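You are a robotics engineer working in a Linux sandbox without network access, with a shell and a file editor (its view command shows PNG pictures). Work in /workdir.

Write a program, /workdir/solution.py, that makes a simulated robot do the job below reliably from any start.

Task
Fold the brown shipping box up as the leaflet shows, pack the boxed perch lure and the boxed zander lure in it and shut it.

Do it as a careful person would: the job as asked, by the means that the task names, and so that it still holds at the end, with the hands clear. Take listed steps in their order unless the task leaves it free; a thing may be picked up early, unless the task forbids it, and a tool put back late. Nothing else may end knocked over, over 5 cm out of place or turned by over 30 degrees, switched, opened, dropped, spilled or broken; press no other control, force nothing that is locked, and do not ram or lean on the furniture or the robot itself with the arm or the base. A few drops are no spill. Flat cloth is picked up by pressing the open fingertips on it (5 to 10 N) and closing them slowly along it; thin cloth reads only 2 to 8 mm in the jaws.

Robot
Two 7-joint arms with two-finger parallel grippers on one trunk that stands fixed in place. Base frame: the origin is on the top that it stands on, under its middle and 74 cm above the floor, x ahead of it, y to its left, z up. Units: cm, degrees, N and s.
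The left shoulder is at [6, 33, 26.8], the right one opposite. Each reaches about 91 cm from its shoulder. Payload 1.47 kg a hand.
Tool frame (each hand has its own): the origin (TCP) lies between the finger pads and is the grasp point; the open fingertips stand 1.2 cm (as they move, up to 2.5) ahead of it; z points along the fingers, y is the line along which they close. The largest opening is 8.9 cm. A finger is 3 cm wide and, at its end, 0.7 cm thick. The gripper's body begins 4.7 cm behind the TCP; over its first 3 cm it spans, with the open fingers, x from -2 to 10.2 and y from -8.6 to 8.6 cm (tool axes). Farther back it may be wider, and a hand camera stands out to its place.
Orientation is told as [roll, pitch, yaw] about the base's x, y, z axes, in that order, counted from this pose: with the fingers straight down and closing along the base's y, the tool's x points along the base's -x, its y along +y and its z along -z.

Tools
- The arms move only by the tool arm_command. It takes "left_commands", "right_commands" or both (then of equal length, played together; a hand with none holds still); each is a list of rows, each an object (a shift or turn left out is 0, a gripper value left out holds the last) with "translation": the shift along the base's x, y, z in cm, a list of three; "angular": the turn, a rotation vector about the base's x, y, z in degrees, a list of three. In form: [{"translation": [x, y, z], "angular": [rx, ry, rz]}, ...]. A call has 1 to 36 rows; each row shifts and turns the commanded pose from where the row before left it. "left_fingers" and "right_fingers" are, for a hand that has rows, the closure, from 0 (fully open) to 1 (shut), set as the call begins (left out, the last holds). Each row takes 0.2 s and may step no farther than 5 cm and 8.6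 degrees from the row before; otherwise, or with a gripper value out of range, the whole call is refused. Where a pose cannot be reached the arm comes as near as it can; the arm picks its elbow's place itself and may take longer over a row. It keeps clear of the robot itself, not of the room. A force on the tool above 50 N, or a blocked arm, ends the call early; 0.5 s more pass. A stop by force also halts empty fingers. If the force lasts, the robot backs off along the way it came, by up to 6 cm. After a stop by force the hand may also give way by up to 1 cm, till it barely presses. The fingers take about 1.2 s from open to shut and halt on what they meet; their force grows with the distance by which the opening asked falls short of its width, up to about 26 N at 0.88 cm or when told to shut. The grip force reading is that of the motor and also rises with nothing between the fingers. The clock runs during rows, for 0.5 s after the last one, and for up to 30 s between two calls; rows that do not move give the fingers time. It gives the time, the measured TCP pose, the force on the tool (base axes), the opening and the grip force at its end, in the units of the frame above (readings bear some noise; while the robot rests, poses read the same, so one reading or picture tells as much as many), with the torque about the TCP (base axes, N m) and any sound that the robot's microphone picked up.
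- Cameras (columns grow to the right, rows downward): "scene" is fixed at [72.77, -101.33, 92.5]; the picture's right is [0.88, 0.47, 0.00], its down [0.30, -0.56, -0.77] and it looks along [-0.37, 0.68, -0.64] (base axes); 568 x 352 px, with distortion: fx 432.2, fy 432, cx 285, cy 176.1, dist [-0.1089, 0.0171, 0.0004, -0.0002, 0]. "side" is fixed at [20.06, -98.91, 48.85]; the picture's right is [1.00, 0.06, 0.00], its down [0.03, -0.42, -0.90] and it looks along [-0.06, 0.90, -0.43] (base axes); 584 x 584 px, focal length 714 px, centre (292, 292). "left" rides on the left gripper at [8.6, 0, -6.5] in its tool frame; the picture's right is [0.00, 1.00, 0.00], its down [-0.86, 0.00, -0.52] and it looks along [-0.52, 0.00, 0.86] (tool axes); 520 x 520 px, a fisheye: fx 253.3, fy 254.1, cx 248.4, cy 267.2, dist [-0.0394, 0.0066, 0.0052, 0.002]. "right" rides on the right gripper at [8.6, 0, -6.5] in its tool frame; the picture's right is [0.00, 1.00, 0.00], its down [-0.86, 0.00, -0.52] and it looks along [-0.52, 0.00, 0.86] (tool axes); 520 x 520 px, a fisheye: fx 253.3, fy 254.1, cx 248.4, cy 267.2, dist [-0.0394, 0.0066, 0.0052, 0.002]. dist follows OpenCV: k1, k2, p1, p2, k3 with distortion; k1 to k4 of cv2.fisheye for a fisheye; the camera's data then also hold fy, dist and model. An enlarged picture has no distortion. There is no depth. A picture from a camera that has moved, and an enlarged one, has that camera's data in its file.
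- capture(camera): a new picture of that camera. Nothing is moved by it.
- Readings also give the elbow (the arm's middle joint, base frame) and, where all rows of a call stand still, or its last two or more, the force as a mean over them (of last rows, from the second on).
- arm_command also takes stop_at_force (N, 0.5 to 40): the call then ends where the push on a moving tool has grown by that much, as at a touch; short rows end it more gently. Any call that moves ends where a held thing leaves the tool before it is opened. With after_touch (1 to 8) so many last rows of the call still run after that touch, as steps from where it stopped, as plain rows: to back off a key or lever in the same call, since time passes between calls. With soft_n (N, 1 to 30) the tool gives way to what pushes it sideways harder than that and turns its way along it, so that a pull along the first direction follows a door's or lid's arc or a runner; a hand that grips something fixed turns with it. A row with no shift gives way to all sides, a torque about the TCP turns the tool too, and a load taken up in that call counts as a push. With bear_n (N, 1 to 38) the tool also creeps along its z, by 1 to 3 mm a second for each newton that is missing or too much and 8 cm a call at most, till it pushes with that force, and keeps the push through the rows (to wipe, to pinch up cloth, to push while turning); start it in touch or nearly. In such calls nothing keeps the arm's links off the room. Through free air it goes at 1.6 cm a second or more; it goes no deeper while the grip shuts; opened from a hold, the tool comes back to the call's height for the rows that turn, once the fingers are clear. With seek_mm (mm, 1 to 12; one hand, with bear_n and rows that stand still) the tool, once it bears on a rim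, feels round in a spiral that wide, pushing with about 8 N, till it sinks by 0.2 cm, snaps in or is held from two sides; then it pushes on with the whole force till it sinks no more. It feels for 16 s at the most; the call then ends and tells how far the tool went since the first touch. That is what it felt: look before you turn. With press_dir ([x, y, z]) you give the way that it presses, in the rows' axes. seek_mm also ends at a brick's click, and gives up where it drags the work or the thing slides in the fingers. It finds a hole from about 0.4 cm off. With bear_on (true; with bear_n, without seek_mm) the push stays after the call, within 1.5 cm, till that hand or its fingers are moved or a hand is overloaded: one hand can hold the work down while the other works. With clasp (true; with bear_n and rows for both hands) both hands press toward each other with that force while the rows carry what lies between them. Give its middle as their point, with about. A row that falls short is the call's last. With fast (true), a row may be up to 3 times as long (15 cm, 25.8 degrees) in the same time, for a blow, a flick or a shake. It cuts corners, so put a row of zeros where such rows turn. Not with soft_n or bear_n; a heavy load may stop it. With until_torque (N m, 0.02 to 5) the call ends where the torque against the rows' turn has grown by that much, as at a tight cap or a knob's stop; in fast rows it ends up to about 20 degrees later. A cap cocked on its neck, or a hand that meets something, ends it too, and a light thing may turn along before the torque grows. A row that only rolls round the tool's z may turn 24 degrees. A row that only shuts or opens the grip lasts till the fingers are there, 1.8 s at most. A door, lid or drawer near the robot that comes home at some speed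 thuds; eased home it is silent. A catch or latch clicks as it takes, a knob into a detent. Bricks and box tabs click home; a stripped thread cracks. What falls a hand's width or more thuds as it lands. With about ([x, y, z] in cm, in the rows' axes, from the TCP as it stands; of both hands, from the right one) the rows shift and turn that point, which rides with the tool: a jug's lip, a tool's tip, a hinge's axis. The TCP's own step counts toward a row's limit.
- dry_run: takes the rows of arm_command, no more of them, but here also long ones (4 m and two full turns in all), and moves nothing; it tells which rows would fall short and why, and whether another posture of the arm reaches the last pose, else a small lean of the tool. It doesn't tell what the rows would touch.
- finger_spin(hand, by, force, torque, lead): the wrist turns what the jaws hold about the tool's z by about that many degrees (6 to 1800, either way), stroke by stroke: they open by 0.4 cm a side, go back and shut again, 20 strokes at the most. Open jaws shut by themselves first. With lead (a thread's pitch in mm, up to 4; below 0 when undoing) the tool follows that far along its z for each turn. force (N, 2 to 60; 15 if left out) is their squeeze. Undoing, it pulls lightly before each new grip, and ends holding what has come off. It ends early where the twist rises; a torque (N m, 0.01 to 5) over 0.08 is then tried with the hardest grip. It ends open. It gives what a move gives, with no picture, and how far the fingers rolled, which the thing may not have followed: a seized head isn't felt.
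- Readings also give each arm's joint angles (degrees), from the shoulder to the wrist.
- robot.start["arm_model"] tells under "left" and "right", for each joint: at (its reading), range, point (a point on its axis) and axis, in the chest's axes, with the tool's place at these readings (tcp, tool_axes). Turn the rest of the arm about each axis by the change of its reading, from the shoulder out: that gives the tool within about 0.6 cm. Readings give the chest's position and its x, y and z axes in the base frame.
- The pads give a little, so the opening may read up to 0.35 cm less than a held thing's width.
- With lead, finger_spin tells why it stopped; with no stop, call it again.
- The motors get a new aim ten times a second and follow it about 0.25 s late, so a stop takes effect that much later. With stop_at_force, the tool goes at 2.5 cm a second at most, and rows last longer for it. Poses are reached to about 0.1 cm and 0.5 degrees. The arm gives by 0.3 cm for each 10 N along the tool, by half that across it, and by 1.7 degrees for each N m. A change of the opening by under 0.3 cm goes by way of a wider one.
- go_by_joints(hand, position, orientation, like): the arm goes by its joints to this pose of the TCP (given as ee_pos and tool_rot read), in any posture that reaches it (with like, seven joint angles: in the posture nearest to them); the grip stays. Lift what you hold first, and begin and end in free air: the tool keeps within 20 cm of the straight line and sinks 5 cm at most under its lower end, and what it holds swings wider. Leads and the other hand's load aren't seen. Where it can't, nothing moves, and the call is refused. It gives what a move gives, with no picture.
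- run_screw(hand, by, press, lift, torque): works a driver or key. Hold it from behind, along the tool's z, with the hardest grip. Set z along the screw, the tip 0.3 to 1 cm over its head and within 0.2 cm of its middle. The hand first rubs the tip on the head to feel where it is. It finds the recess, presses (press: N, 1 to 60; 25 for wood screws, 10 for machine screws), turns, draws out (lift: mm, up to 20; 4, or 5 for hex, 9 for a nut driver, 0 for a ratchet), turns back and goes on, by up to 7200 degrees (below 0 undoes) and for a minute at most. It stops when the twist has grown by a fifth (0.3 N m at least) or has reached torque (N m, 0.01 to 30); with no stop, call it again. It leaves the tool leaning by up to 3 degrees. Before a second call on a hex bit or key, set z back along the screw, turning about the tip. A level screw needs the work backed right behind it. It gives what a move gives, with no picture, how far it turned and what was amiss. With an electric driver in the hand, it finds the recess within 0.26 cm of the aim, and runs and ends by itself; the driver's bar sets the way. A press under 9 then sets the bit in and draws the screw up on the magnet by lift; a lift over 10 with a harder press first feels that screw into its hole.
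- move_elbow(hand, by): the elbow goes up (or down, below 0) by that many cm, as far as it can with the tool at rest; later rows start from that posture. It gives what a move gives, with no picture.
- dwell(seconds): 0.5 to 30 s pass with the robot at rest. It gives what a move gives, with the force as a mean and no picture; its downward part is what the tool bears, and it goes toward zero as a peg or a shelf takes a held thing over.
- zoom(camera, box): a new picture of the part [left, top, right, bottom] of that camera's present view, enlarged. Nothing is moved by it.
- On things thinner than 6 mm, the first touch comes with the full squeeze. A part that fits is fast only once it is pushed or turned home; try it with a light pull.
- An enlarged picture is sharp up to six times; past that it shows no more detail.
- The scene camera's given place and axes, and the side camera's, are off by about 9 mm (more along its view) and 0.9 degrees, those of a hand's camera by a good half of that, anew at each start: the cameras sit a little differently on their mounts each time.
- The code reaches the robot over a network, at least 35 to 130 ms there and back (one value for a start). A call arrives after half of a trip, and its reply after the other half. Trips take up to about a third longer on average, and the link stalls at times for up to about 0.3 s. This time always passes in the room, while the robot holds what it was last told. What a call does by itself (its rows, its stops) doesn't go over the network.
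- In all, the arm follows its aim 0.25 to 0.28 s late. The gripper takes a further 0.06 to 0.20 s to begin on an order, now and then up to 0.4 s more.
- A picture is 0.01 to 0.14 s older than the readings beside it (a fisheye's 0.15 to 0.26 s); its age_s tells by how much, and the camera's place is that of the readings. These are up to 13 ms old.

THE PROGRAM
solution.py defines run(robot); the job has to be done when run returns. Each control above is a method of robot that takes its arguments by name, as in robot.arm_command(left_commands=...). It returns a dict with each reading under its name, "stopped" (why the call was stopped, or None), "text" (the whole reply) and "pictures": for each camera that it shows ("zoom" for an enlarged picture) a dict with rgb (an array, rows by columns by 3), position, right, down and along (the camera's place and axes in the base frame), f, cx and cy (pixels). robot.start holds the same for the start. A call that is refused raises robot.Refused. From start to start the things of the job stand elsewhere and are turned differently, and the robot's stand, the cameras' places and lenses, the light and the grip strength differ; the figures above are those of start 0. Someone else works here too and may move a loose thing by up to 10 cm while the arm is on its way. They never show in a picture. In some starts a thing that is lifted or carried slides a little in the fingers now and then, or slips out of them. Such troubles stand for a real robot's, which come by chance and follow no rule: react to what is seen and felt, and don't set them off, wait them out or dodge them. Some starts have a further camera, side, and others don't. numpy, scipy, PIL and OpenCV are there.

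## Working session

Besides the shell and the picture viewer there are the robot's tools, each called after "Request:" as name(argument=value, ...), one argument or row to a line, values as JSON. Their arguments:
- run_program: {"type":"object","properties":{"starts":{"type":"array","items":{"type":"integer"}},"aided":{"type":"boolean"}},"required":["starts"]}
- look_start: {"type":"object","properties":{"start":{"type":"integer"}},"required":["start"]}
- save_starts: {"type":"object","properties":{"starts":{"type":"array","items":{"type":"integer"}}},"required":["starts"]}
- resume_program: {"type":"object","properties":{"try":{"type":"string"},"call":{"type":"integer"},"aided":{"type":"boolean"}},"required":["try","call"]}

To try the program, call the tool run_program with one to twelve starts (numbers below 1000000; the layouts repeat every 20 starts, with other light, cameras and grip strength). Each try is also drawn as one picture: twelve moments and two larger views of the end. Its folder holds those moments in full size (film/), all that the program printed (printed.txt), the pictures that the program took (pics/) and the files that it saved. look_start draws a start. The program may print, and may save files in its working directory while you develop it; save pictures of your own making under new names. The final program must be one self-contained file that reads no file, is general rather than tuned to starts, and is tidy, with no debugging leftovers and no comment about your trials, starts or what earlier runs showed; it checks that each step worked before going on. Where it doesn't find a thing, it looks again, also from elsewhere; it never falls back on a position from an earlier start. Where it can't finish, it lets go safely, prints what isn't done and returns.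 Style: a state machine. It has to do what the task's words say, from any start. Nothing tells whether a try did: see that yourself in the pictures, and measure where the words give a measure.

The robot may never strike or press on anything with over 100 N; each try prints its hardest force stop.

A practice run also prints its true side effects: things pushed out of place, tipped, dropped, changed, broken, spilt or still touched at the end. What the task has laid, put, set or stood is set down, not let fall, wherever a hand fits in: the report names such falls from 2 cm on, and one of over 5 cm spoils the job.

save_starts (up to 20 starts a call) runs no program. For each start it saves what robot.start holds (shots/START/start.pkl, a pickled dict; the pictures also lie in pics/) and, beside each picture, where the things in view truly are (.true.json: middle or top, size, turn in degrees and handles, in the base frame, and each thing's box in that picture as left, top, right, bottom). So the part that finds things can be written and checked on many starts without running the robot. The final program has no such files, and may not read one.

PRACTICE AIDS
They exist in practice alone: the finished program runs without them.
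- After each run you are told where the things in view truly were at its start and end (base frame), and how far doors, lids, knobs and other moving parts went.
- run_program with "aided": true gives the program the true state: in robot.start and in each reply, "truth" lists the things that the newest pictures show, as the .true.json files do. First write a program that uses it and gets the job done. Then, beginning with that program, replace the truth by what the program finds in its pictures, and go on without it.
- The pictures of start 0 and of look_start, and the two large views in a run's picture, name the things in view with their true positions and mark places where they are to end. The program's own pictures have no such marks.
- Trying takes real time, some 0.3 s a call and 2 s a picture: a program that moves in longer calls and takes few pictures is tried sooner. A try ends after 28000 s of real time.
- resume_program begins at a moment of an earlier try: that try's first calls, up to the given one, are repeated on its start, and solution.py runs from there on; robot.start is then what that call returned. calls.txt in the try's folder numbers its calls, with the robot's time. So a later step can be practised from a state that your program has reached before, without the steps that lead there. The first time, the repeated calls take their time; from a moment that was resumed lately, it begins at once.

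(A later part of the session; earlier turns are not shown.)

```bash
cd /workdir; cat dev/dry.py; cat dev/ds.sh; cat dev/sm.sh; cat dev/src/c_room.py
```

```text
"""kinematic dry run of the whole job with oracle eyes"""
import os; os.environ['OMP_NUM_THREADS']=os.environ['OPENBLAS_NUM_THREADS']='1'
from offline import *
np.set_printoptions(precision=1,suppress=True,linewidth=160)
class Kin:
    class Refused(Exception): pass
    def __init__(s,n):
        s.start=pickle.load(open(f'/workdir/shots/{n}/start.pkl','rb')); s.q={h:vec(*s.start[h+'_joint angles']) for h in SIDE}
        s.cmd={h:tool_pose(h,s.q[h]) for h in SIDE}; s.o={h:8.9 for h in SIDE}; s.f={h:0 for h in SIDE}; s.t=0; s.job=None; s.worst={}; s.start=s.reply(); s.calls=0
    def reply(s,text=''):
        r={'stopped':None,'text':text,'clock':s.t}
        for h in SIDE:
            r[h+'_ee_pos']=position(s.cmd[h]); r[h+'_tool_rot']=Rotation.from_matrix((s.cmd[h]@FINGERS_DOWN)[:3,:3]).as_euler('xyz',degrees=True)
            r[h+'_joint angles']=s.q[h]; r[h+'_opening']=s.o[h]; r[h+'_force']=[0,0,s.f[h]]
        return r
    def watch(s,together):
        b={h:arm_balls(h,s.q[h]) for h in SIDE}
        v={'mutual':mutual_room(b['left'],b['right'],together)}
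        for k,f in(('own',lambda h:own_room(b[h])),('room',lambda h:(s.job.room.distance(b[h],True)-RADIUS)[1:].min()),('joint',lambda h:joint_room(s.q[h]))): v[k]=min(f(h) for h in SIDE)
        for k in v:
            if s.t>15 and v[k]<s.worst.get(k,(9,))[0]: s.worst[k]=(round(float(v[k]),1),s.job.step.name if s.job.step else '-',together)
    def arm_command(s,**k):
        rows={h:k[h+'_commands'] for h in SIDE if h+'_commands' in k}; s.calls+=1
        for h in rows:
            s.f[h]=k.get('bear_n',0)
            if h+'_fingers' in k:
                w=8.9*(1-k[h+'_fingers']); s.o[h]=w if w>0 else {6.8:4.7,4.5:.9,2.6:.3,3.6:.3}.get(round(s.o[h],1),0)
        n=len(next(iter(rows.values()))); assert 0<n<=36
        for i in range(n):
            for h in rows:
                t,a=vec(*rows[h][i]['translation']),vec(*rows[h][i].get('angular',[0,0,0])); assert length(t)<=5 and length(a)<=8.6
                if length(t)+length(a)==0: continue
                s.cmd[h]=moved(s.cmd[h],t,a); q=follow(h,s.q[h][None],[s.cmd[h]])[0,0]
                if q[0]==180 or joint_room(q+(0,0,0,15*(q[3]<90),0,0,0))<-1.5: print('   SHORT',h,s.q[h],q,t,a,i,n); s.cmd[h]=tool_pose(h,s.q[h]); return s.reply('out of reach')
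                s.q[h]=q
            s.t+=max(.2,length(t)/2.5 if 'stop_at_force' in k else 0)
            if i%3==0: s.watch(True)
        s.t+=.7; return s.reply()
    def go_by_joints(s,hand,position,orientation,like):
        pose=shift(vec(*position)); pose[:3,:3]=Rotation.from_euler('xyz',orientation,degrees=True).as_matrix(); s.cmd[hand]=pose@FINGERS_DOWN; s.calls+=1
        q=follow(hand,vec(*like)[None],[s.cmd[hand]])[0,0]; s.t+=1+abs(q-s.q[hand]).max()/60
        for s.q[hand] in np.linspace(s.q[hand],q,12): s.watch(False)
        s.f[hand]=0; return s.reply()
    def dry_run(s,**k): return {'text':''}
    def dwell(s,seconds): s.t+=seconds; s.calls+=1; return s.reply()
ONLY=eval(os.environ.get('ONLY','None'))
REAL_CHART=S.chart
def made_up(seed,M,T):
    n=seed%20; w,f,e=pickle.load(open('/workdir/tmp/tables.pkl','rb'))[n]; rnd=np.random.default_rng(seed)
    base=lambda d,a,yaw: vec(w*(f-d),w*(a-e),yaw+(0 if w>0 else 180))
    for _ in range(5000):
        box=Thing('box',BLANK,base(rnd.uniform(16,27),rnd.uniform(53,64),rnd.uniform(55,200) if seed%1000<800 else rnd.uniform(0,360))); board=Thing('box',BOARD,base(rnd.uniform(15,28),rnd.uniform(91,102),rnd.uniform(0,360)))
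        pts=apply(box.pose,BLANK.surface({},1)[0]); bp=apply(board.pose,BOARD.surface({},1)[0])
        lures={k:apply(board.pose,vec((0,y,0)))[0] for k,y in (('perch',-7.8),('zander',.8))}
        if (w*pts[:,0]).max()>f-1 or (box.footprint(1)&board.footprint()).any() or (w*bp[:,1]).max()+e>117 or (w*bp[:,0]).max()>f-1: continue
        if (box.footprint()&(M['tall']<-1)).any() or stand_distance(bp).min()<.5 or min(length((p-s)[:2]) for p in lures.values() for s in SHOULDER.values())<16.5: continue
        break
    else: return None
    T={'order board':dict(centre=board.place,yaw=board.place[2]),**{f'boxed {k} lure':dict(centre=p,yaw=board.place[2]) for k,p in lures.items()}}
    S.map_table=lambda *a:(w*MAP[...,0]<=f)&(w*MAP[...,0]>f-80)&(-w*MAP[...,1]<=e)&(-w*MAP[...,1]>-46)&(np.hypot(np.maximum(w*MAP[...,0]-f+12,0),np.maximum(-w*MAP[...,1]-e+12,0))<=12)
    S.map_leaflet=lambda *a:M['tall']<0
    print(seed,'stand',(w,f,e),'box',box.place,'board',board.place,flush=True)
    return {**M,'box':box.place},T
def dry(seed):
    n=seed%20; R=Kin(n); job=R.job=Job(R); M=pickle.load(open(f'/workdir/tmp/room{n}.pkl','rb')); T=survey.truth(n); e=job.eyes; pics=[0]
    if seed>=20:
        made=made_up(seed,M,T)
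        if not made: return print(seed,'no layout')
        M,T=made
    def look(*c): R.t+=.5; pics[0]+=len(c) or 2; return []
    def search(thing,P,allowed=True):
        if thing.shape is BOARD: t=T['order board']; return [thing.changed(vec(*t['centre'][:2],t['yaw']))]
        return [thing.changed(M['box'])]
    def find(thing,P):
        if thing.shape is CARD and thing.place is job.board.place: t=T[f'boxed {thing.name} lure']; return thing.changed(vec(*t['centre'][:2],t['yaw']))
        return thing
    def chart(room,eyes,P,box,board):
        for k in ('off_table','tall','low','walls','leaning'): setattr(room,k,M[k])
    e.look=look; e.search=search; e.calibrate=lambda P:Thing('box',BLANK,M['box'],angles={k:v for stage in stages()[:ONLY[0] if ONLY else 0] for st in stage for k,v in st.leaves.items()}) if not ONLY else Thing('box',BLANK,vec(26,-4,0)*(1,np.sign(T['order board']['centre'][1]),1),angles={k:v for stage in stages()[:ONLY[0]] for st in stage for k,v in st.leaves.items()}); e.fit=lambda t,*a,**k:t; e.measure=lambda t,*a:(t,99); e.find=find; job.hands.heard='click'; e.quality=lambda *a:(1,100); S.chart=chart if seed<20 else REAL_CHART
    play=job.prepare; t0=time.process_time(); log=[]
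    def logged(plan,thing):
        if plan: 
            f=getattr(plan.recipe,'func',plan.recipe).__name__
            log.append((f"{f.split('_')[0].upper()}" if f in('slide_box','drag_blank') else ''.join(w[0] for w in job.step.name.split()[2:]) if f!='pick_case' else 'pick'+str(plan.recipe.keywords['grip']).replace(' ','').replace('(0,0)',''))+':'+plan.hands[0][0]+'!'*int(sum(j[5]<0 for j in plan.joints)))
        return play(plan,thing)
    job.prepare=logged; rel=job.relocate
    def relocate(*a):
        r=rel(*a); log[-1]+=str(tuple(np.round(wrap(job.box.place)).astype(int).tolist())).replace(' ',''); return r
    job.relocate=relocate
    S.print=lambda *a:None if str(a[0]).startswith('Done') else log.append('<<'+str(a[0])+'>>')
    if ONLY: job.stages=job.stages[ONLY[0]:ONLY[1]]
    aside=job.set_aside
    def set_aside(*a,**k):
        r=aside(*a,**k); log.append('ASIDE'+str(job.lures[job.step.lure].place.round(0).astype(int).tolist())); return r
    job.set_aside=set_aside; way=job.way; e.mottled=lambda *a:True
    def my_way(hand,start,goal,other):
        t=time.process_time(); w=way(hand,start,goal,other)
        if hand==job.carrier and w: q=[start,*w]; log.append('z%.0f/%.1fs'%(max(tool_pose(hand,np.linspace(a,b,12))[:,2,3].max() for a,b in zip(q,q[1:])),time.process_time()-t))
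        return w
    job.way=my_way
    job.run()
    print(seed,f'cpu {time.process_time()-t0:.0f}s robot {R.t:.0f}s calls {R.calls} pics {pics[0]}',' '.join(log),'\n    ',{k:v for k,v in R.worst.items() if v[0]<-.3},flush=True)
    return job
if __name__=='__main__':
    for n in map(int,sys.argv[1:]): dry(n)
#!/bin/bash
cat /tmp/d1.txt /tmp/d2.txt | sed -E 's/SLIDE:[lr]!*\([^)]*\)/S/g; s/DRAG:[lr]!*\([^)]*\)/D/g; s/ +/ /g; s/np.float64//g; s/<<Not done: ([^;]*);.*/<<\1/' | grep -v "^ {}" | python3 -c "
import sys,re
head=''
for l in sys.stdin:
    if ' stand ' in l: head=l.strip(); continue
    if 'packed and shut' in l and 'Setback' not in l and 'SHORT' not in l: print(l.split()[0],'ok',l.split()[2],'S%d D%d'%(l.split().count('S'),l.split().count('D')),'A%d'%l.count('ASIDE'),*re.findall(r'z[23]\d',l))
    else: print(head,'\n  ',l.strip()[-420:]); head=''
"
#!/bin/bash
# sm.sh runprefix : short summary of each log
for d in /workdir/runs/$1*; do echo "== $(basename $d) $(tail -1 $d/log.txt | cut -c1-10)"; grep -E "Setback|Not done|Cannot|CRASH|LOST|OFF|REFUSED|Traceback|leant|The box" $d/log.txt | sed 's/  */ /g' | cut -c1-${2:-170}; grep " look" $d/log.txt | tail -1 | sed 's/  */ /g'; done
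# ---------------------------------------------------------------- the room and ways through it

MAP_CORNER, MAP_SHAPE = vec(-45, -90), (125, 181)
MAP = np.stack([*np.indices(MAP_SHAPE) + MAP_CORNER[:, None, None], np.zeros(MAP_SHAPE)], -1)
TALL, LOW = 28, 3


def signed_distance(inside):
    """For each map cell, how far it lies outside the marked cells."""
    if not inside.any():
        return np.full(MAP_SHAPE, 100.)
    return np.where(inside, 0.5 - ndimage.distance_transform_edt(inside), ndimage.distance_transform_edt(~inside) - 0.5)


def cells_at(points):
    cells = np.zeros(MAP_SHAPE, bool)
    cells[tuple(np.clip(np.round(points[:, :2] - MAP_CORNER), 0, np.subtract(MAP_SHAPE, 1)).astype(int).T)] = True
    return cells


def on_map(values, points):
    cells = np.moveaxis(points[..., :2] - MAP_CORNER, -1, 0)
    return ndimage.map_coordinates(values, cells.reshape(2, -1), order=1, mode='nearest').reshape(cells.shape[1:])


class Room:
    """Distances to the table's edge, walls and shelves, the tall, leaning leaflet, the low board with the lures, and the box."""

    def __init__(self, hands):
        self.off_table = np.full(MAP_SHAPE, -100.)
        self.tall, self.low = signed_distance(MAP[..., 0] > 49), np.full(MAP_SHAPE, 100.)
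        self.leaning, self.box = np.zeros(3), None
        self.span = [max(47, np.max(side * arm_balls(hand, hands.joints(hand))[1:, 1] + RADIUS[1:] - 1)) for hand, side in SIDE.items()]
        self.enclose(*self.span, MAP[..., 0] > 65)

    def enclose(self, left, right, blocked):
        x, y = MAP[..., 0], MAP[..., 1]
        self.walls = signed_distance((y > left) | (y < -right) | (x < -23) | blocked)

    def enter(self, box):
        self.box = box and cKDTree(apply(box.pose, box.shape.surface(box.angles, 1.5)[0]))

    def to_box(self, points):
        return self.box.query(points)[0] if self.box else np.full(points.shape[:-1], 100.)

    def distance(self, points, picking=False):
        """How far each point is from what stands in the room; those that are `picking` may come near the board."""
        z = points[..., 2]
        tall = np.maximum(on_map(self.tall, points - z[..., None] * self.leaning), z - TALL) - 1.5
        low = np.where(picking, np.inf, np.maximum(on_map(self.low, points), z - LOW) - 0.7)
        return np.min([on_map(self.walls, points), tall, low], 0)


def straight_enough(hand, start, end):
    """Whether the robot takes this move by the joints as it is, without a way round of its own."""
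    way = position(tool_pose(hand, np.linspace(start, end, 12)))
    return segment_distance(way, way[0], way[-1] + 1e-3).max() < 15 and way[:, 2].min() > min(way[[0, -1], 2]) - 3.5


def route(start, goal, clearance, adjusted=np.asarray):
    """Joint waypoints from start to goal that keep clear, by two points on the way at most; None if there are none."""
    lacking = np.minimum(clearance(np.array([start, goal])), 0)

    def free(starts, ends):
        (starts, ends), live = np.broadcast_arrays(starts, ends), np.arange(max(len(starts), len(ends)))
        for steps in (1, 5, 30):
            joints = starts[live] + np.linspace(1, 0, steps, endpoint=False)[:, None, None] * (ends - starts)[live]
            nearness = np.clip(1.3 - length(joints[..., None, :] - (start, goal)) / 40, 0, 1)
            live = live[(clearance(joints) > nearness @ lacking - 0.3).all((0, 2))] if len(live) else live
        return live

    if len(free(start[None], goal[None])):
        return [goal]
    random = np.random.default_rng(0)
    for spread in (8, 16, 25, 35, 50):
        progress = np.repeat(np.clip(random.uniform(-0.15, 1.15, (300, 2)), 0, 1), (4, 3), 1)
        vias = adjusted(start + progress * (goal - start) + random.normal(0, spread, (300, 7)))
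        a, b = (vias[part.ravel()] for part in np.meshgrid(free(start[None], vias), free(goal[None], vias)))
        shortest = np.argsort(length(a - start) + length(b - a) + length(goal - b) + 40 * (a != b).any(1))[:200]
        for n in shortest[free(a[shortest], b[shortest])]:
            return [a[n], b[n], goal][int(np.array_equal(a[n], b[n])):]
    return None


def travel(hands, hand, waypoints, pose):
    """Takes an arm through the waypoints, as long as it takes their postures; one that runs into something backs off."""
    legs = [hands.joints(hand), *waypoints]
    while len(legs) > 1:
        if not straight_enough(hand, legs[0], legs[1]):
            legs.insert(1, (legs[0] + legs[1]) / 2)
            continue
        start = legs.pop(0)
        stopped = hands.jump(hand, legs[0], pose if len(legs) == 1 else None)
        if stopped and ('blocked' in stopped or 'force' in stopped):
            with suppress(OutOfReach):
                hands.jump(hand, start)
            raise Bump([hand])
        if stopped:
            raise Setback(stopped)
        if length(arm_balls(hand, hands.joints(hand)) - arm_balls(hand, legs[0])).max() > 7:
            raise OutOfReach([hand])
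```

```bash
cd /workdir; cat dev/src/g_recipes.py
```

```text
# ---------------------------------------------------------------- how each step is done
# A recipe tells a crew its poses in the axes of the thing worked on. It is rehearsed first and then played.

WORKER, HELPER = 'worker', 'helper'
WALL = 6.1
GRIP_DEPTH = 1.4
DRAG_SHARE = 0.7

# Grips on a lure's case: (cm off its middle, slant along it). Only the first lets the fingers pass between the back ears.
GRIPS = [(0, 0), (0, -18), (-4.5, 0), (-4.5, -18), (0, 15), (4.5, 0), (-4.5, -30)]


def backed(pose, distance=12):
    return pose @ shift(-distance * Z)


def beside(hinge, out, tilt=0):
    """Poses of an upright finger with a corner of its tip `r` out from a hinge and `z` above the table."""
    return lambda r, z, lean=0, corner=-1: finger(hinge + r * out + z * Z, out, lean, corner, tilt)


def on_panel(angle, reach):
    """Where the underside of a folded panel is, `reach` from its hinge: (out, up)."""
    c, s = cos_sin(angle)
    return reach * c + 0.15 * s, 0.15 + reach * s - 0.15 * c


def holding(x, y, camera, lean=np.zeros(3)):
    """A finger that holds the card down at (x, y); `lean` is a level vector as long as the hand's angle from upright."""
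    point = vec(x, y, 0.3)
    return turn(np.cross(Z, unit(lean)), length(lean), point) @ finger(point, camera)


def lift_by_edge(crew, at, out, width, start, end, preload, tighten):
    """Presses a fingertip against a panel's edge and takes it up along its arc, from `start` to `end` degrees."""
    r, rise = width * vec(*cos_sin(max(start, 0)))
    crew.lower(WORKER, at(r + 0.8, 0.6))
    crew.work(at(r + 0.8, -0.9), step=0.1, stop_at_force=2)
    level = -0.9 + crew.shortfall()[2] + max(rise - 1.5, 0)
    r -= 0.2
    for _ in range(5):
        crew.work(at(r, level - 0.03), step=0.2, rest=2)
        missing = preload - crew.push(out)
        if missing < 1.5:
            break
        r -= np.clip(missing / 25, 0.1, 0.5)
    radius, first = math.hypot(r, rise), math.atan2(rise, r)
    angles = np.degrees(first + np.r_[0.21:2.6:0.21, 2.85:radius:0.33] / radius)
    arc = [on_panel(angle, radius - np.interp(angle, (0, 56, 85), (0, tighten, 0))) for angle in [*angles[angles < end - 1], end]]
    crew.work(*[at(r, level - rise + z) for r, z in arc])


def crease(crew, panel, hinge, out, width, top, force, holder, tilt):
    """Raises a panel and bends it on to `top` degrees; the card springs back by some two fifths of that."""
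    at, start, reach = beside(hinge, out, tilt), crew.angle(panel), 0.7 * width
    crew.begin(at(width + 1.5, 10), backed(holder))
    crew.hold(holder, force)
    if start < 38:
        # The fingertip ends wedged on the cut edge, and has to let go before it can push the panel's face.
        lift_by_edge(crew, at, out, width, start, 85, preload=12, tighten=0.3)
        crew.work(at(1, width + 1.3), at(width + 0.6, width + 1.3), step=0.8)
    crew.lower(WORKER, at(width + 0.6, 0.45 * width))
    arc = [at(*on_panel(angle, reach), 8 * (angle - 90) / (top - 90)) for angle in np.linspace(90, top, 8)]
    crew.work(at(0.6 * width, 0.45 * width), at(0.25 * width, reach), *arc, step=0.6)
    crew.wait(4)
    crew.work(*arc[-2::-1], at(1, reach), at(2.5, 5), at(2.5, 9), at(-1, 13), step=1.5)
    crew.let_up(holder)


def fold_ear(crew, u, v, holder, spin):
    """Sweeps an ear inward, then sets its side upright again."""
    def side(r, z):
        return beside(9.4 * u * X, u * X)(r, z) @ turn(Z, spin)

    def at(x, y, z=0.7):
        return finger(vec(u * x, v * (y + 0.63), z), u * X, tilt=-22 * u * v) @ turn(Z, spin)

    def behind(angle):
        along, inward = on_panel(angle, 4.3)
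        return at(9.55 - inward - PAD, 6.3 + along)

    crew.begin(at(16.5, 9.5, 9), backed(holder))
    crew.hold(holder, 22)
    crew.lower(WORKER, at(16.5, 9.5))
    crew.work(at(12, 10.2), at(10, 10.4), at(8.2, 9.9), at(6.8, 8.6), *map(behind, np.linspace(90, 154, 7)), step=1)
    crew.wait(4)
    crew.work(*map(behind, np.linspace(140, 80, 5)), at(4.5, 8.5, 9), side(2.5, 10), side(2.5, 4), step=1.4)
    crew.work(side(-0.3, 4), step=1, rest=6)
    crew.work(side(2, 4), side(3, 12), step=1.5)
    crew.let_up(holder)


def roll_front(crew, u, holder):
    """Raises the front wall and rolls the inner wall over the ears; let go, the strip springs half way out again."""
    at = beside(vec(u, -6.65, 0), -Y)

    def rolling(angle):
        reach, lean = (np.interp(angle, (0, 45, 90, 120, 150), values) for values in ((4, 3.2, 4.2, 5, 5.75), (0, 0, 30, 27, 13)))
        c, s = cos_sin(angle)
        gap = 0.15 + PAD * abs(cos_sin(lean + angle - 90)[1])
        return at(-0.7 - reach * s + gap * c, 6.25 + reach * c + gap * s, lean, corner=0)

    crew.begin(at(14.3, 10), backed(holder))
    crew.hold(holder, 34)
    lift_by_edge(crew, at, -Y, 12.8, crew.angle('front wall'), 55, preload=11, tighten=0.25)
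    crew.work(at(6.3, 9.8), at(4.5, 9.5), at(3, 10), at(0.1, 10), step=0.6, rest=2)
    crew.work(*map(rolling, np.linspace(0, 150, 21)), step=0.5, angle=4)
    crew.wait(4)
    crew.work(*map(rolling, (135, 120, 105, 90)), at(-1, 13, 10, corner=0), step=1)
    crew.let_up(holder)


def lock_front(crew, u, way, holder):
    """Takes the curled strip between the jaws, stands it up, squeezes it and presses the tabs into their slots."""
    def astride(r, z, lean):
        tip = vec(u, -6.65 - r, z)
        return turn(X, lean, tip) @ finger(tip + 2.25 * Y, way * X, opening=4.5)

    def at(z):
        return finger(vec(u, -6.3, z), way * X)

    r = 2 + WALL * cos_sin(crew.angle('front wall'))[0]
    way_in = [astride(r, 4.3, 42), astride(0.3, 4.3, 42), astride(0.3, 3.6, 28), astride(0.3, 1.5, 0)]
    crew.begin(astride(r, 11, 42), backed(holder), opening=4.5)
    crew.hold(holder, 22)
    crew.lower(WORKER, way_in[0])
    crew.work(*way_in[1:], step=0.4, angle=3)
    crew.work(at(0.7), step=0.3, rest=2)
    try:
        crew.pinch(at(0.7), 0.6, 1.3)
    except Setback:
        # The strip would catch on jaws that rose straight up, and lift the box.
        crew.work(*way_in[::-1], opening=4.5, step=0.4, angle=3)
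        raise
    crew.let_up(holder)
    # Opened under load, the pads draw the inner wall down, so that its tabs dip into the slots.
    crew.work(at(0), step=0.15, rest=2)
    crew.work(at(0), opening=3, rest=4)
    crew.work(at(8))
    crew.work(at(7), opening=0, rest=3)
    crew.work(at(5.8), step=0.15, rest=3)
    crew.work(at(13))


def raise_back(crew, u, holder):
    """Takes the lid by a wing and swings it up with the back wall; the wing pivots a little between the pads."""
    start = max(crew.angle('back wall'), 0)

    def at(angle, back=0):
        pinch = apply(turn(X, angle, vec(0, 6.65, 0.15)), vec((8.97 * u, 18.9, 3.3)))[0]
        return backed(finger(pinch, -Y, 0.75 * angle - 20), back - 1.8)

    crew.begin(at(start, 11), backed(holder), opening=2.6)
    crew.hold(holder, 22)
    crew.lower(WORKER, at(start))
    crew.pinch(at(start), 0.1, 0.8)
    crew.work(*map(at, np.linspace(start, 88, 22)))
    crew.wait(4)
    crew.work(*map(at, np.linspace(88, 52, 8)))
    crew.work(at(52), opening=2.6, rest=3)
    crew.work(at(52, 12))
    crew.let_up(holder)


def shut_lid(crew, tilt):
    """One hand backs the front wall while the other brings the lid over; the first then tucks the flap in and presses."""
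    def front(y, z, lean):
        return finger(vec(0, y, z), -Y, lean, corner=-1, tilt=-0.4 * tilt, opening=3)

    def under(wall, lid, lean, reach=3.8):
        y, z = WALL * vec(*cos_sin(wall)) + on_panel(wall + lid, reach)
        return finger(vec(0, 6.65 + y, z), Y, lean, corner=-1, tilt=tilt)

    def over(lid):
        return under(90, lid, max(28 - 0.4 * lid, 0))

    def on_flap(lid, flap, reach, gap=0):
        y, z = 12.25 * vec(*cos_sin(90 + lid)) + on_panel(90 + lid + flap, reach)
        return front(6.65 + y - gap, WALL + z, 5)

    low, flap = min(crew.angle('back wall'), 45) - 11, crew.angle('flap')
    crew.begin(shift(vec(0, 3, 10)) @ under(low, 0, 42, 14), front(-8.5, 12, 25), opening=0, helper_opening=3)
    crew.lower(HELPER, front(-8, 4.8, 25))
    crew.move({HELPER: [front(-6.85, 4.8, 25)]}, step=0.5)
    crew.work(under(low, 0, 42, 14), under(low + 2, 0, 42, 10.5), step=1.5)
    crew.work(under(45, 0, 42, 10.5), under(55, 0, 42, 9.5), under(65, 0, 42, 7), under(75, 1, 38, 4.5),
              under(83, 2, 33), under(90, 3, 28), step=0.8, rest=2)
    crew.work(*map(over, np.linspace(6, 60, 17)), step=0.3, rest=8)
    crew.move({HELPER: [front(-10, 5.5, 22), front(-10, 11, 12), on_flap(60, flap - 15, 4.2, 1), on_flap(60, flap, 4.2)]},
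              step=1.5, angle=5, rest=2)
    tuck = [(60, 88, 4.1), (60, 98, 3.9), (60, 110, 3.7), (63, 110, 3.5), (66, 109, 3.3), (70, 106, 3), (73, 103, 2.7)]
    crew.move({WORKER: [over(lid) for lid, _, _ in tuck] + [over(77)], HELPER: [on_flap(*each) for each in tuck]}, step=0.2, rest=2)
    crew.move({HELPER: [front(-6.6, 7.6, 8), front(-6.6, 12.5, 8), front(-4.4, 12.5, 8)]}, step=1)
    crew.move({HELPER: [front(-4.4, 9, 8)]}, step=0.4, rest=2)
    crew.work(shift(vec(0, 2, 6)) @ over(77), shift(vec(0, 4, 10)) @ over(77), step=1)
    crew.move({HELPER: [front(-4.4, 6.3, 8)]}, step=0.2)
    crew.wait(4)
    crew.move({HELPER: [front(-4.4, 7.3, 8)]}, step=0.2)
    crew.move({HELPER: [front(-6, 16, 8)]}, step=1.5)


def case_grip(way, grip):
    """The pose of a hand that grips across a case, with the camera one `way` along it."""
    offset, slant = grip
    return finger(vec(way * offset, 0, CASE[2] - GRIP_DEPTH + abs(slant) / 55), way * X, slant, opening=CASE[1])


def pick_case(crew, way, grip):
    pose = case_grip(way, grip)
    crew.begin(shift(9 * Z) @ pose, opening=6.8)
    crew.lower(WORKER, pose)
    crew.pinch(pose, CASE[1] - 0.6, CASE[1] + 0.6)
    crew.work(shift(6 * Z) @ pose, step=1)


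def put_case(crew, way, edge=CASE[1] / 2, lean=0, ahead=0, grip=GRIPS[0], slid=0):
    """Sets a case down on its back edge, the hand leaning clear of the front wall or of the case before it.

    It comes down `ahead` of its place, to miss the nearer wall.
    """
    def at(y, z, lean=lean):
        return shift(vec(-slid, y, z)) @ turn(X, -lean) @ shift(-CASE[1] / 2 * Y) @ case_grip(way, grip)

    crew.begin(at(edge - ahead, 9, 0))
    crew.work(at(edge - ahead, 7.5), angle=4)
    crew.lower(WORKER, at(edge - ahead, 4))
    crew.work(at(edge - ahead, 1.4), at(edge, 0.9), at(edge, -0.5), step=0.15, stop_at_force=2)
    down = shift(crew.shortfall()) @ at(edge, -0.5)
    crew.work(down, opening=CASE[1] + 0.8, rest=4)
    crew.work(backed(down, 3), step=0.5)
    crew.work(backed(down, 8), at(edge, 14, 0))


def either_way(recipe, **details):
    return [partial(recipe, way=way, **details) for way in (1, -1)]


def handles(box):
    """The grips on each upright wall by which the box can be slid; failing those, on an upright wing."""
    walls = [('inner wall', 0, -6.3, X), *((f'{side} side', 9.4 * u, 0, Y) for side, u in ACROSS.items())]
    wings = [(f'{side} wing', 8.97 * u, 20.6, Y) for side, u in ACROSS.items()]
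    walls, wings = ({panel: [finger(vec(x, y, 3.1), way * along) for way in (1, -1)]
                     for panel, x, y, along in panels if 75 < box.angles.get(panel, 0) < 105} for panels in (walls, wings))
    return walls or wings


def slide_box(crew, grip, way):
    """Takes the box by a raised wall and slides it over the table through the poses of `way`."""
    crew.begin(backed(grip, 9), opening=3.6)
    crew.lower(WORKER, grip)
    crew.pinch(grip, 0.1, 1.3)
    crew.work(*way @ grip, step=1.6, angle=6, rest=2)
    crew.work(way[-1] @ grip, opening=3.6, rest=3)
    crew.work(way[-1] @ backed(grip, 11))


def drag_blank(crew, press, offset):
    """Draws the flat blank along under a fingertip, which gains on it as it goes."""
    end = shift(offset / DRAG_SHARE) @ press
    crew.begin(backed(press))
    crew.lower(WORKER, backed(press, 0.9))
    crew.land(WORKER, press, 8)
    crew.stands_on(end)
    crew.work(end, step=0.6, bear_n=8)
    crew.work(backed(end, 13))


def stand_by(crew, pose, helper=None):
    crew.begin(*[pose, helper][:1 + (helper is not None)], opening=WIDEST, helper_opening=WIDEST)


@dataclass
class Step:
    """A step, the recipes that can do it and the angles that it should leave.

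    It is done when the angles are within `limits` and its `sound` was heard; `states` are the angles that a try may leave.
    """
    name: str
    recipes: list
    leaves: dict = field(default_factory=dict)
    limits: dict = field(default_factory=dict)
    states: list = ()
    sound: str = ''
    lure: str = None
    hands: tuple = tuple(SIDE)


def swept(panel, low=0, step=5):
    return [{panel: angle} for angle in range(low, 111, step)]


def sideways_creases(u, y, **details):
    """Ways to crease a panel at the box's side, with the hands leaning apart or alike to suit where the arms come from."""
    ways = [(holding(-5 * u, y, -u * X, -10 * u * X), 0)]
    for v in (1, -1):
        ways += [(holding(-2.5 * u, y, -v * Y, 14 * v * Y), 15 * u * v), (holding(-4.2 * u, y, -v * Y, -14 * v * Y), 15 * u * v),
                 (holding(-4.2 * u, y, -v * Y, 14 * v * Y), 0)]
    return [partial(crease, out=u * X, holder=holder, tilt=tilt, **details) for holder, tilt in ways]


def side_step(side, u):
    panel = f'{side} side'
    recipes = sideways_creases(u, 0, panel=panel, hinge=9.4 * u * X, width=WALL, top=158, force=22)
    return Step(f'raise the {panel}', recipes, {panel: 88, **{f'{side} {end} ear': -24 for end in ALONG}}, {panel: (78, 110)}, swept(panel))


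def ear_step(side, end):
    panel, u, v = f'{side} {end} ear', ACROSS[side], ALONG[end]
    ways = [(holding(-5 * u, 0, -u * X, -10 * u * X), 0), (holding(-5.3 * u, -1.3 * v, -u * X, vec(-2 * u, 12 * v, 0)), 0),
            (holding(-3 * u, -10.5 * v, v * Y), 180), (holding(3 * u, -10.5 * v, -v * Y, -14 * v * Y), 180)]
    recipes = [partial(fold_ear, u=u, v=v, holder=holder, spin=spin) for holder, spin in ways]
    return Step(f'fold the {panel} in', recipes, {panel: 87}, {panel: (75, 110)}, swept(panel, -30))


def strip(wall, curl):
    return {'front wall': wall, 'wall top': curl, 'inner wall': curl}


LOCKED = {'front wall': 90, 'wall top': 82, 'inner wall': 98}
STRIP_STATES = [LOCKED, strip(88, 75), *(strip(wall, curl) for wall in range(0, 78, 7) for curl in range(0, 61, 12))]


def roll_step():
    recipes = [partial(roll_front, u=u, holder=holder) for u in (1, -1)
               for holder in (holding(-1.5 * u, 3.2, Y, vec(-8 * u, 12, 0)), holding(-u, 4, -u * X, 20 * Y))]
    return Step('roll the front wall over', recipes, strip(45, 50), {'inner wall': (30, 125)}, STRIP_STATES)


def lock_step():
    recipes = [partial(lock_front, u=2.5 * u, way=way, holder=holder) for u in (1, -1) for way in (1, -1)
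               for holder in (holding(-u, 4.6, -u * X, 22 * Y), holding(-3 * u, 3, Y, vec(-6 * u, 10, 0)))]
    return Step('lock the front wall', recipes, LOCKED, {'front wall': (80, 100), 'inner wall': (70, 125)}, STRIP_STATES, 'click')


def wing_step(side, u):
    panel = f'{side} wing'
    recipes = sideways_creases(u, 20, panel=panel, hinge=vec(8.97 * u, 20.85, 0), width=5.28, top=162, force=26)
    return Step(f'crease the {panel}', recipes, {panel: 92}, {panel: (80, 115)}, swept(panel))


def flap_step():
    recipes = [partial(crease, panel='flap', hinge=vec(-2 * u, 25.05, 0), out=Y, width=5.25, top=138, force=30, holder=holder, tilt=0)
               for u in (1, -1) for holder in (holding(0.5 * u, 16.5, u * X, -18 * Y), holding(0, 16.5, -Y, -22 * Y))]
    return Step('crease the flap', recipes, {'flap': 77}, {'flap': (60, 115)}, swept('flap'))


def back_step():
    recipes = [partial(raise_back, u=u, holder=holder) for u in (1, -1)
               for holder in (holding(-3 * u, -2, -Y, vec(-6 * u, -6, 0)), holding(-3 * u, -2.3, Y, -12 * Y))]
    return Step('raise the back wall', recipes, {'back wall': 39}, {'back wall': (28, 110)}, swept('back wall', step=3))


def pack_step(lure, **place):
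    return Step(f'pack the {lure} lure', either_way(put_case, **place), lure=lure)


def shut_step():
    leaves = {'back wall': 89, 'lid': 91, 'flap': 88}
    states = [{'back wall': wall, 'lid': lid, 'flap': 80} for wall in range(34, 95, 5) for lid in range(0, 85, 6)]
    return Step('shut the lid', [partial(shut_lid, tilt=tilt) for tilt in (0, 20, -20)], leaves,
                {'lid': (84, 100), 'back wall': (80, 98)}, [leaves, *states])


def stages():
    """The job's stages in their order; the steps within a stage may come in any order."""
    return [[side_step(side, u) for side, u in ACROSS.items()],
            [ear_step(side, end) for side in ACROSS for end in ALONG],
            [roll_step()],
            [lock_step()],
            [*(wing_step(side, u) for side, u in ACROSS.items()), flap_step()],
            [back_step()],
            [pack_step('perch', edge=-0.4, lean=20, ahead=-0.6)],
            [pack_step('zander', edge=5.5, lean=15, ahead=0.4)],
            [shut_step()]]
```

```bash
cd /workdir; cat dev/src/a_geometry.py dev/src/b_arm.py
```

```text
"""Folds the brown shipping box, packs the perch and the zander lure and shuts the lid.

Lengths are in cm, angles in degrees, forces in N; a pose is a 4 x 4 matrix.
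The box's own axes: x to its right side, y to its back wall, z up, from the middle of its floor.
"""
import itertools
import math
import re
from collections import Counter
from contextlib import suppress
from dataclasses import dataclass, field, replace
from functools import cache, partial

import cv2
import numpy as np
from scipy import ndimage, sparse
from scipy.sparse.csgraph import dijkstra
from scipy.spatial import cKDTree
from scipy.spatial.transform import Rotation

X, Y, Z = np.eye(3)


class Setback(Exception):
    """A step did not go as planned; the job looks again and carries on from what it sees."""
    hands = ()


class OutOfReach(Setback):
    """The robot would not take one of these hands where it was sent."""
    problem = 'cannot go there'

    def __init__(self, hands):
        super().__init__(f'the {" or ".join(hands)} arm {self.problem}')
        self.hands = list(hands)


class Bump(OutOfReach):
    """An arm ran into something on its way."""
    problem = 'ran into something'


class NoWay(OutOfReach):
    """No way was found on which an arm keeps clear of everything."""
    problem = 'has no free way'


class Stuck(Exception):
    """The job cannot be finished."""


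# ---------------------------------------------------------------- geometry

def vec(*values):
    return np.array(values, float)


def dot(a, b):
    return np.einsum('...i,...i', a, b)


def length(a):
    return np.sqrt(dot(a, a))


def unit(a):
    return a / (length(a)[..., None] + 1e-12)


def cos_sin(angle):
    return np.cos(np.radians(angle)), np.sin(np.radians(angle))


def wrap(angle):
    return (angle + 180) % 360 - 180


def shift(offset):
    pose = np.tile(np.eye(4), np.shape(offset)[:-1] + (1, 1))
    pose[..., :3, 3] = offset
    return pose


def turn(axis, angle, about=None):
    """The turn(s) by `angle` round a unit axis through `about`."""
    c, s = (np.asarray(v)[..., None, None] for v in cos_sin(angle))
    k = np.zeros((4, 4))
    k[:3, :3] = np.cross(np.eye(3), axis)
    pose = np.eye(4) + s * k + (1 - c) * (k @ k)
    return pose if about is None else shift(about) @ pose @ shift(-about)


def placed(place):
    """The pose(s) of something that lies on the table at (x, y, yaw)."""
    place = np.asarray(place, float)
    return shift(place * (1, 1, 0)) @ turn(Z, place[..., 2])


def apply(pose, points):
    return points @ np.swapaxes(pose[..., :3, :3], -1, -2) + pose[..., None, :3, 3]


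def position(pose):
    return pose[..., :3, 3]


def motion(start, end):
    """The shift and the rotation vector that lead from one pose to another."""
    spin = Rotation.from_matrix(end[..., :3, :3] @ np.swapaxes(start[..., :3, :3], -1, -2))
    return position(end) - position(start), spin.as_rotvec(degrees=True)


def moved(pose, offset, spin):
    result = shift(position(pose) + offset)
    result[..., :3, :3] = Rotation.from_rotvec(spin, degrees=True).as_matrix() @ pose[..., :3, :3]
    return result


def strides(start, end, step, angle):
    """How many moves of at most `step` and `angle` it takes from some poses to others."""
    offset, spin = motion(start, end)
    return max(1, math.ceil(max(length(offset).max() / step, length(spin).max() / angle) - 1e-6))


def filled_in(way, step, angle):
    result = [way[0]]
    for start, end in zip(way, way[1:]):
        (offset, spin), n = motion(start, end), strides(start, end, step, angle)
        result += [moved(start, offset * i / n, spin * i / n) for i in range(1, n + 1)]
    return np.array(result)


def thinned(way, step, angle):
    result = [way[0]]
    for poses in way[1:-1]:
        if strides(result[-1], poses, step, angle) > 1:
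            result.append(poses)
    return np.array(result + [way[-1]])


def side_by_side(ways):
    """Several ways as one list of moments; a way that is shorter stays at its end."""
    return [np.array([way[min(i, len(way) - 1)] for way in ways]) for i in range(max(map(len, ways)))]


def block(xs, ys, zs):
    return vec(*itertools.product(xs, ys, zs))


def segment_distance(points, start, end):
    along = np.clip(dot(points - start, end - start) / dot(end - start, end - start), 0, 1)
    return length(points - start - along[..., None] * (end - start))
# ---------------------------------------------------------------- the robot's shape and reach

SIDE = {'left': 1, 'right': -1}
OTHER = {'left': 'right', 'right': 'left'}
SHOULDER = {hand: vec(6, 33 * side, 26.8) for hand, side in SIDE.items()}
LINKS = vec((0, 0, 0), (0, 0, 29.3), (5.25, 0, 0), (-7.75, 0, 34.25), (0, 0, 0), (-7.6, 0, 9.7), (0, 0, 15))
LOWEST_JOINTS = vec(-170, -110, -170, 55, -170, -90, -170)
HIGHEST_JOINTS = vec(170, 110, 170, 166, 170, 150, 170)
FINGERS_DOWN = np.diag([-1., 1, -1, 1])
WIDEST = 8.9
PAD = 1.55

# Balls that cover the left arm, whose mirror image is the right: (frame, x, y, z, radius).
# Frames 0 to 6 ride on the joints, 7 is the tool.
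BALLS = vec((1, 0, 0, 0, 6.5), (1, 0, -8, 0, 5.2), (1, 0, -8, 10, 4.8), (1, 0, 0, 14, 5.8), (1, 0, 0, 26, 5.5),
            (3, 0, 7.8, 0, 6), (3, 0, -0.5, 0, 5.2), (3, -6.5, 6.5, 8, 4.6), (3, -7.7, 0, 13, 5.5),
            (4, 0, 0, -11, 5.5), (4, 0, 3, 0, 4.5), (4, 0, -3, 0, 4.5), (5, -7.6, 0, 0, 4.5), (5, -7.6, 0, 6, 4.2),
            (7, 0, 0, -15, 4), (7, 0, 2, -11, 3.4), (7, 0, -2, -11, 3.4), (7, 0, 3, -6, 2.8), (7, 0, -3, -6, 2.8),
            (7, -4.4, 0, -10.1, 2.2), (7, 9.2, 0, -8.3, 2.4), (7, 0, 0, -2.5, 2.2), (7, 0, 0, 0.8, 1.7))
BALL_FRAME, RADIUS = BALLS[:, 0].astype(int), BALLS[:, 4]
UPPER_ARM, LOWER_ARM, WRIST_AND_HAND, HAND = slice(0, 5), slice(5, None), slice(10, None), slice(14, None)

# The parts of the robot that never move: (one end, other end, radius).
STAND = [(vec(0, 0, -5), vec(0, 0, 4), 5), (vec(-10, 0, 10), vec(5, 0, 10), 3.2), (vec(0, 0, 10), vec(0, 0, 120), 2),
         (vec(6, 33, -5), vec(6, 33, 18), 6), (vec(6, -33, -5), vec(6, -33, 18), 6)]


def tip_ahead(opening):
    """How far the fingertips stand ahead of the TCP, from the fingers' linkage."""
    angle = math.acos((opening / 2 - 0.9) / 5.5) - math.atan2(4.204, 3.547)
    return 3.547 * math.sin(angle) + 4.204 * math.cos(angle) - 2.99


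def finger(point, out, lean=0, corner=0, tilt=0, opening=0):
    """The tool pose with the fingertips at `point` and the camera toward `out`.

    The hand leans toward `out` by `lean` and is tilted round `out` by `tilt`, which leaves the lower tip at that height;
    `corner` picks the pad's edge that is at the point: -1 away from the camera, 1 toward it.
    """
    pose = np.eye(4)
    pose[:3, :3] = np.column_stack([out, np.cross(-Z, out), -Z])
    tip = vec(corner * PAD, 0, tip_ahead(opening))
    rise = (opening / 2 + 0.68) * abs(cos_sin(tilt)[1])
    return shift(point + rise * Z) @ turn(out, tilt) @ turn(np.cross(Z, out), lean) @ pose @ shift(-tip)


def arm_frames(hand, joints):
    pose, frames = shift(SHOULDER[hand]), []
    for j, link in enumerate(LINKS):
        pose = pose @ turn(Y if j % 2 else -SIDE[hand] * Z, joints[..., j])
        frames.append(pose)
        pose = pose @ shift(link)
    return np.stack(frames + [pose @ turn(Z, 180)], -3)


def tool_pose(hand, joints):
    return arm_frames(hand, joints)[..., 7, :, :]


def arm_balls(hand, joints):
    frames = arm_frames(hand, joints)[..., BALL_FRAME, :3, :]
    return dot(frames[..., :3], BALLS[:, None, 1:4] * (1, SIDE[hand], 1)) + frames[..., 3]


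def jaw_balls(tool, opening):
    """The middles of balls of radius 2 that cover the open fingers and their knuckles."""
    return apply(tool, vec(*[(0, side * (opening / 2 + out), z) for side in (1, -1) for out, z in ((0, -0.5), (2.5, -4.5))]))


def joints_for(hand, pose, swivel, wrist, shoulder=-1):
    """The joints for a tool pose, with the elbow swung inboard by `swivel`.

    `wrist` and `shoulder` (1 or -1) pick among the ways to bend these joints; wrist -1 reaches nearer.
    """
    tool_x, tool_z = pose[..., :3, 0], pose[..., :3, 2]
    swivel, wrist, shoulder = (np.asarray(value)[..., None] for value in (swivel, wrist, shoulder))
    flange = position(pose) - 24.7 * tool_z - SHOULDER[hand]
    centre = flange - wrist * 7.6 * unit(flange * (1, 1, 0))
    upper, fore = 29.77, 35.12
    c, s = cos_sin(swivel * SIDE[hand])
    for _ in range(7):
        bend = np.arccos(np.clip((dot(centre, centre) - upper ** 2 - fore ** 2) / (2 * upper * fore), -1, 1))
        elbow = bend + math.radians(22.91)
        rise = (math.radians(10.16) + np.arctan2(fore * np.sin(bend), upper + fore * np.cos(bend)))[..., None]
        line = unit(centre)
        level = unit(np.cross(Z, line))
        y4 = c * level + s * np.cross(line, level)
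        up = np.cross(line, y4)
        z5 = line * np.cos(rise - elbow[..., None]) + up * np.sin(rise - elbow[..., None])
        y6 = wrist * unit(np.cross(z5, tool_z))
        x6 = np.cross(y6, tool_z)
        before, centre = centre, flange + 7.6 * x6
    z3 = line * np.cos(rise) + up * np.sin(rise)
    y2 = shoulder * unit(np.cross(Z, z3))
    sign = -SIDE[hand]
    joints = np.degrees(np.stack([
        sign * np.arctan2(-y2[..., 0], y2[..., 1]), shoulder[..., 0] * np.arccos(np.clip(z3[..., 2], -1, 1)),
        sign * np.arctan2(-dot(y4, np.cross(y2, z3)), dot(y4, y2)), elbow,
        sign * np.arctan2(-dot(y6, np.cross(y4, z5)), dot(y6, y4)), wrist[..., 0] * np.arccos(np.clip(dot(z5, tool_z), -1, 1)),
        sign * np.arctan2(-dot(tool_x, y6), -dot(tool_x, x6))], -1))
    return np.where(length(centre - before)[..., None] < 0.5, joints, 180.)


def postures(hand, pose):
    joints = joints_for(hand, pose, *block((0, 12, 24, 36, 50, 65), (1, -1), (1, -1)).T)
    return joints[joint_room(joints) > 0]


def follow(hand, joints, poses):
    """The joints along the tool's way when the arm turns them as little as it can, for several first postures."""
    way = []
    for n, pose in enumerate(poses):
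        for _ in range(0 if n and np.allclose(pose, poses[n - 1]) else 3):
            frames = arm_frames(hand, joints)
            offset, spin = motion(frames[:, 7], pose)
            axes = np.stack([frames[:, j, :3, 1] if j % 2 else -SIDE[hand] * frames[:, j, :3, 2] for j in range(7)], 1)
            effect = np.concatenate([np.cross(axes, position(frames[:, 7:]) - position(frames[:, :7])), 20 * axes], 2)
            error = np.concatenate([offset, 20 * np.radians(spin)], 1)[..., None]
            change = effect @ np.linalg.solve(effect.transpose(0, 2, 1) @ effect + 0.5 * np.eye(6), error)
            joints = joints + np.degrees(change[..., 0])
        way.append(np.where(length(error[..., 0])[:, None] < 0.6, joints, 180.))
    return np.stack(way, 1)


def levelled(hand, height, joints):
    """The postures near these that have the fingers pointing down, with the TCP at that height."""
    for _ in range(3):
        tool = tool_pose(hand, joints)
        offset, spin = np.clip(height - tool[:, 2, 3:], -12, 12) * Z, np.degrees(np.cross(tool[:, :3, 2], -Z))
        joints = follow(hand, joints, [moved(tool, offset, spin)])[:, 0]
    return joints


def stays_level(hand, starts, ends):
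    """For each start, whether the hand can carry a load from there to one of the ends; the robot will not tip a load."""
    pointing = tool_pose(hand, np.linspace(starts[:, None], np.reshape(ends, (1, -1, 7)), 7))[..., 2, 2]
    return (pointing < np.maximum(pointing[0], pointing[-1]) + 0.08).all(0).any(-1)


def joint_room(joints):
    """The room to the nearest joint limit; 3 degrees count as much as 1 cm."""
    return np.minimum(joints - LOWEST_JOINTS, HIGHEST_JOINTS - joints).min(-1) / 3


def steadiness(joints):
    """The room to postures in which the arm follows a way badly: wrist or shoulder stretched, or the elbow folded and far inboard."""
    _, shoulder, twist, elbow, _, wrist, _ = np.moveaxis(joints, -1, 0)
    return np.min([np.abs(wrist) - 10, np.hypot(shoulder, np.abs(twist) - 90) - 21, np.maximum(162 - elbow, 64 - twist)], 0) / 3


def ball_gaps(balls, others, mine=slice(None), theirs=slice(None)):
    a, b = balls[..., mine, :], others[..., theirs, :]
    squares = dot(a, a)[..., :, None] + dot(b, b)[..., None, :] - 2 * a @ np.swapaxes(b, -1, -2)
    return np.sqrt(np.abs(squares)) - RADIUS[mine, None] - RADIUS[theirs]


def stand_distance(points):
    return np.min([segment_distance(points, start, end) - radius for start, end, radius in STAND], 0)


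def own_room(balls):
    """How clear an arm is of the robot's stand and of itself."""
    stand = (stand_distance(balls[..., LOWER_ARM, :]) - RADIUS[LOWER_ARM]).min(-1)
    return np.minimum(stand, ball_gaps(balls, balls, WRIST_AND_HAND, UPPER_ARM).min((-1, -2))) - 1


def mutual_room(balls, others, together):
    """How clear the arms are of each other. Hands that work `together` have ways laid out to miss each other."""
    gaps = ball_gaps(balls, others) - 1.5
    if together:
        gaps[..., HAND.start - 2:, HAND.start - 2:] = np.inf
    return gaps.min((-1, -2))


# ---------------------------------------------------------------- driving the robot

class Hands:
    """Sends moves as poses and keeps the latest readings."""

    def __init__(self, robot):
        self.robot = robot
        self.reading = robot.start
        self.heard = ''
        self.shut = dict.fromkeys(SIDE, False)
        self.aim = {hand: self.pose(hand) for hand in SIDE}

    def pose(self, hand):
        pose = shift(vec(*self.reading[hand + '_ee_pos']))
        pose[:3, :3] = Rotation.from_euler('xyz', self.reading[hand + '_tool_rot'], degrees=True).as_matrix()
        return pose @ FINGERS_DOWN

    def joints(self, hand):
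        return vec(*self.reading[hand + '_joint angles'])

    def force(self, hand):
        return vec(*self.reading[hand + '_force'])

    def opening(self, hand):
        return float(np.clip(self.reading[hand + '_opening'], 0, WIDEST))

    def call(self, tool, **arguments):
        try:
            reply = getattr(self.robot, tool)(**arguments)
        except self.robot.Refused as refusal:
            if 'hand' in arguments:
                raise OutOfReach([arguments['hand']]) from None
            raise Setback(f'{tool} was refused: {refusal}') from None
        if 'left_ee_pos' in reply:
            self.reading = reply
        self.heard += str(reply.get('heard') or '')
        return reply

    @staticmethod
    def rows(way):
        return [{'translation': offset.tolist(), 'angular': spin.tolist()} for offset, spin in zip(*motion(way[:-1], way[1:]))]

    def check_reach(self, ways):
        """Asks the robot whether the hands can go these ways."""
        some = {hand: way[np.linspace(0, len(way) - 1, min(len(way), 36)).astype(int)] for hand, way in ways.items()}
        reply = self.call('dry_run', **{hand + '_commands': self.rows(np.array([self.aim[hand], *way])) for hand, way in some.items()})
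        short = [hand for hand in ways if f'{hand} hand would fall short' in reply['text']]
        if short:
            raise OutOfReach(short)

    def move(self, ways, step=3., angle=8., opening=None, rest=0, **options):
        """Plays the hands' lists of poses together. Returns whether a touch that was asked for ended it."""
        moments = filled_in(side_by_side([[self.aim[hand], *way] for hand, way in ways.items()]), step, angle)
        rows = {hand: self.rows(way) + [{'translation': [0, 0, 0]}] * rest for hand, way in zip(ways, moments.swapaxes(0, 1))}
        fingers = {hand + '_fingers': 1 - width / WIDEST for hand, width in (opening or {}).items()}
        self.shut.update({hand: width == 0 for hand, width in (opening or {}).items()})
        for first in range(0, max(map(len, rows.values())), 36):
            commands = {hand + '_commands': listed[first:first + 36] for hand, listed in rows.items()}
            reply = self.call('arm_command', **commands, **(fingers if first == 0 else {}), **options)
            short = 'out of reach' in reply['text']
            if short or reply['stopped']:
                self.aim.update({hand: self.pose(hand) for hand in ways})
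                if short:
                    raise OutOfReach(ways)
                lost = re.search(r'row (\d+) \((\w+) hand\): the held thing left', reply['stopped'])
                if lost and not self.shut[lost[2]]:
                    # Open jaws hold nothing; card has only brushed both pads.
                    remaining = moments[min(first + int(lost[1]), len(moments) - 1):].swapaxes(0, 1)
                    return self.move(dict(zip(ways, remaining)), step, angle, rest=rest, **options)
                if 'stop_at_force' not in options or 'blocked' in reply['stopped']:
                    raise Setback(reply['stopped'])
                return True
        self.aim.update({hand: self.pose(hand) if 'bear_n' in options else way[-1] for hand, way in ways.items()})
        return False

    def open(self, widths):
        """Sets the fingers of the hands that are not that wide open already."""
        widths = {hand: width for hand, width in widths.items() if abs(width - self.opening(hand)) > 0.3}
        if widths:
            self.move({hand: [self.aim[hand]] for hand in widths}, opening=widths, rest=4)

    def jump(self, hand, joints, pose=None):
        """Goes straight by the joints; gives the reason if it is stopped."""
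        pose = tool_pose(hand, joints) if pose is None else pose
        angles = Rotation.from_matrix((pose @ FINGERS_DOWN)[:3, :3]).as_euler('xyz', degrees=True)
        reply = self.call('go_by_joints', hand=hand, position=position(pose).tolist(),
                          orientation=angles.tolist(), like=joints.tolist())
        self.aim[hand] = self.pose(hand) if reply['stopped'] else pose
        return reply['stopped']

    def wait(self, seconds):
        self.call('dwell', seconds=seconds)
        self.aim.update({hand: self.pose(hand) for hand in SIDE if length(self.force(hand)) < 2.5})
```

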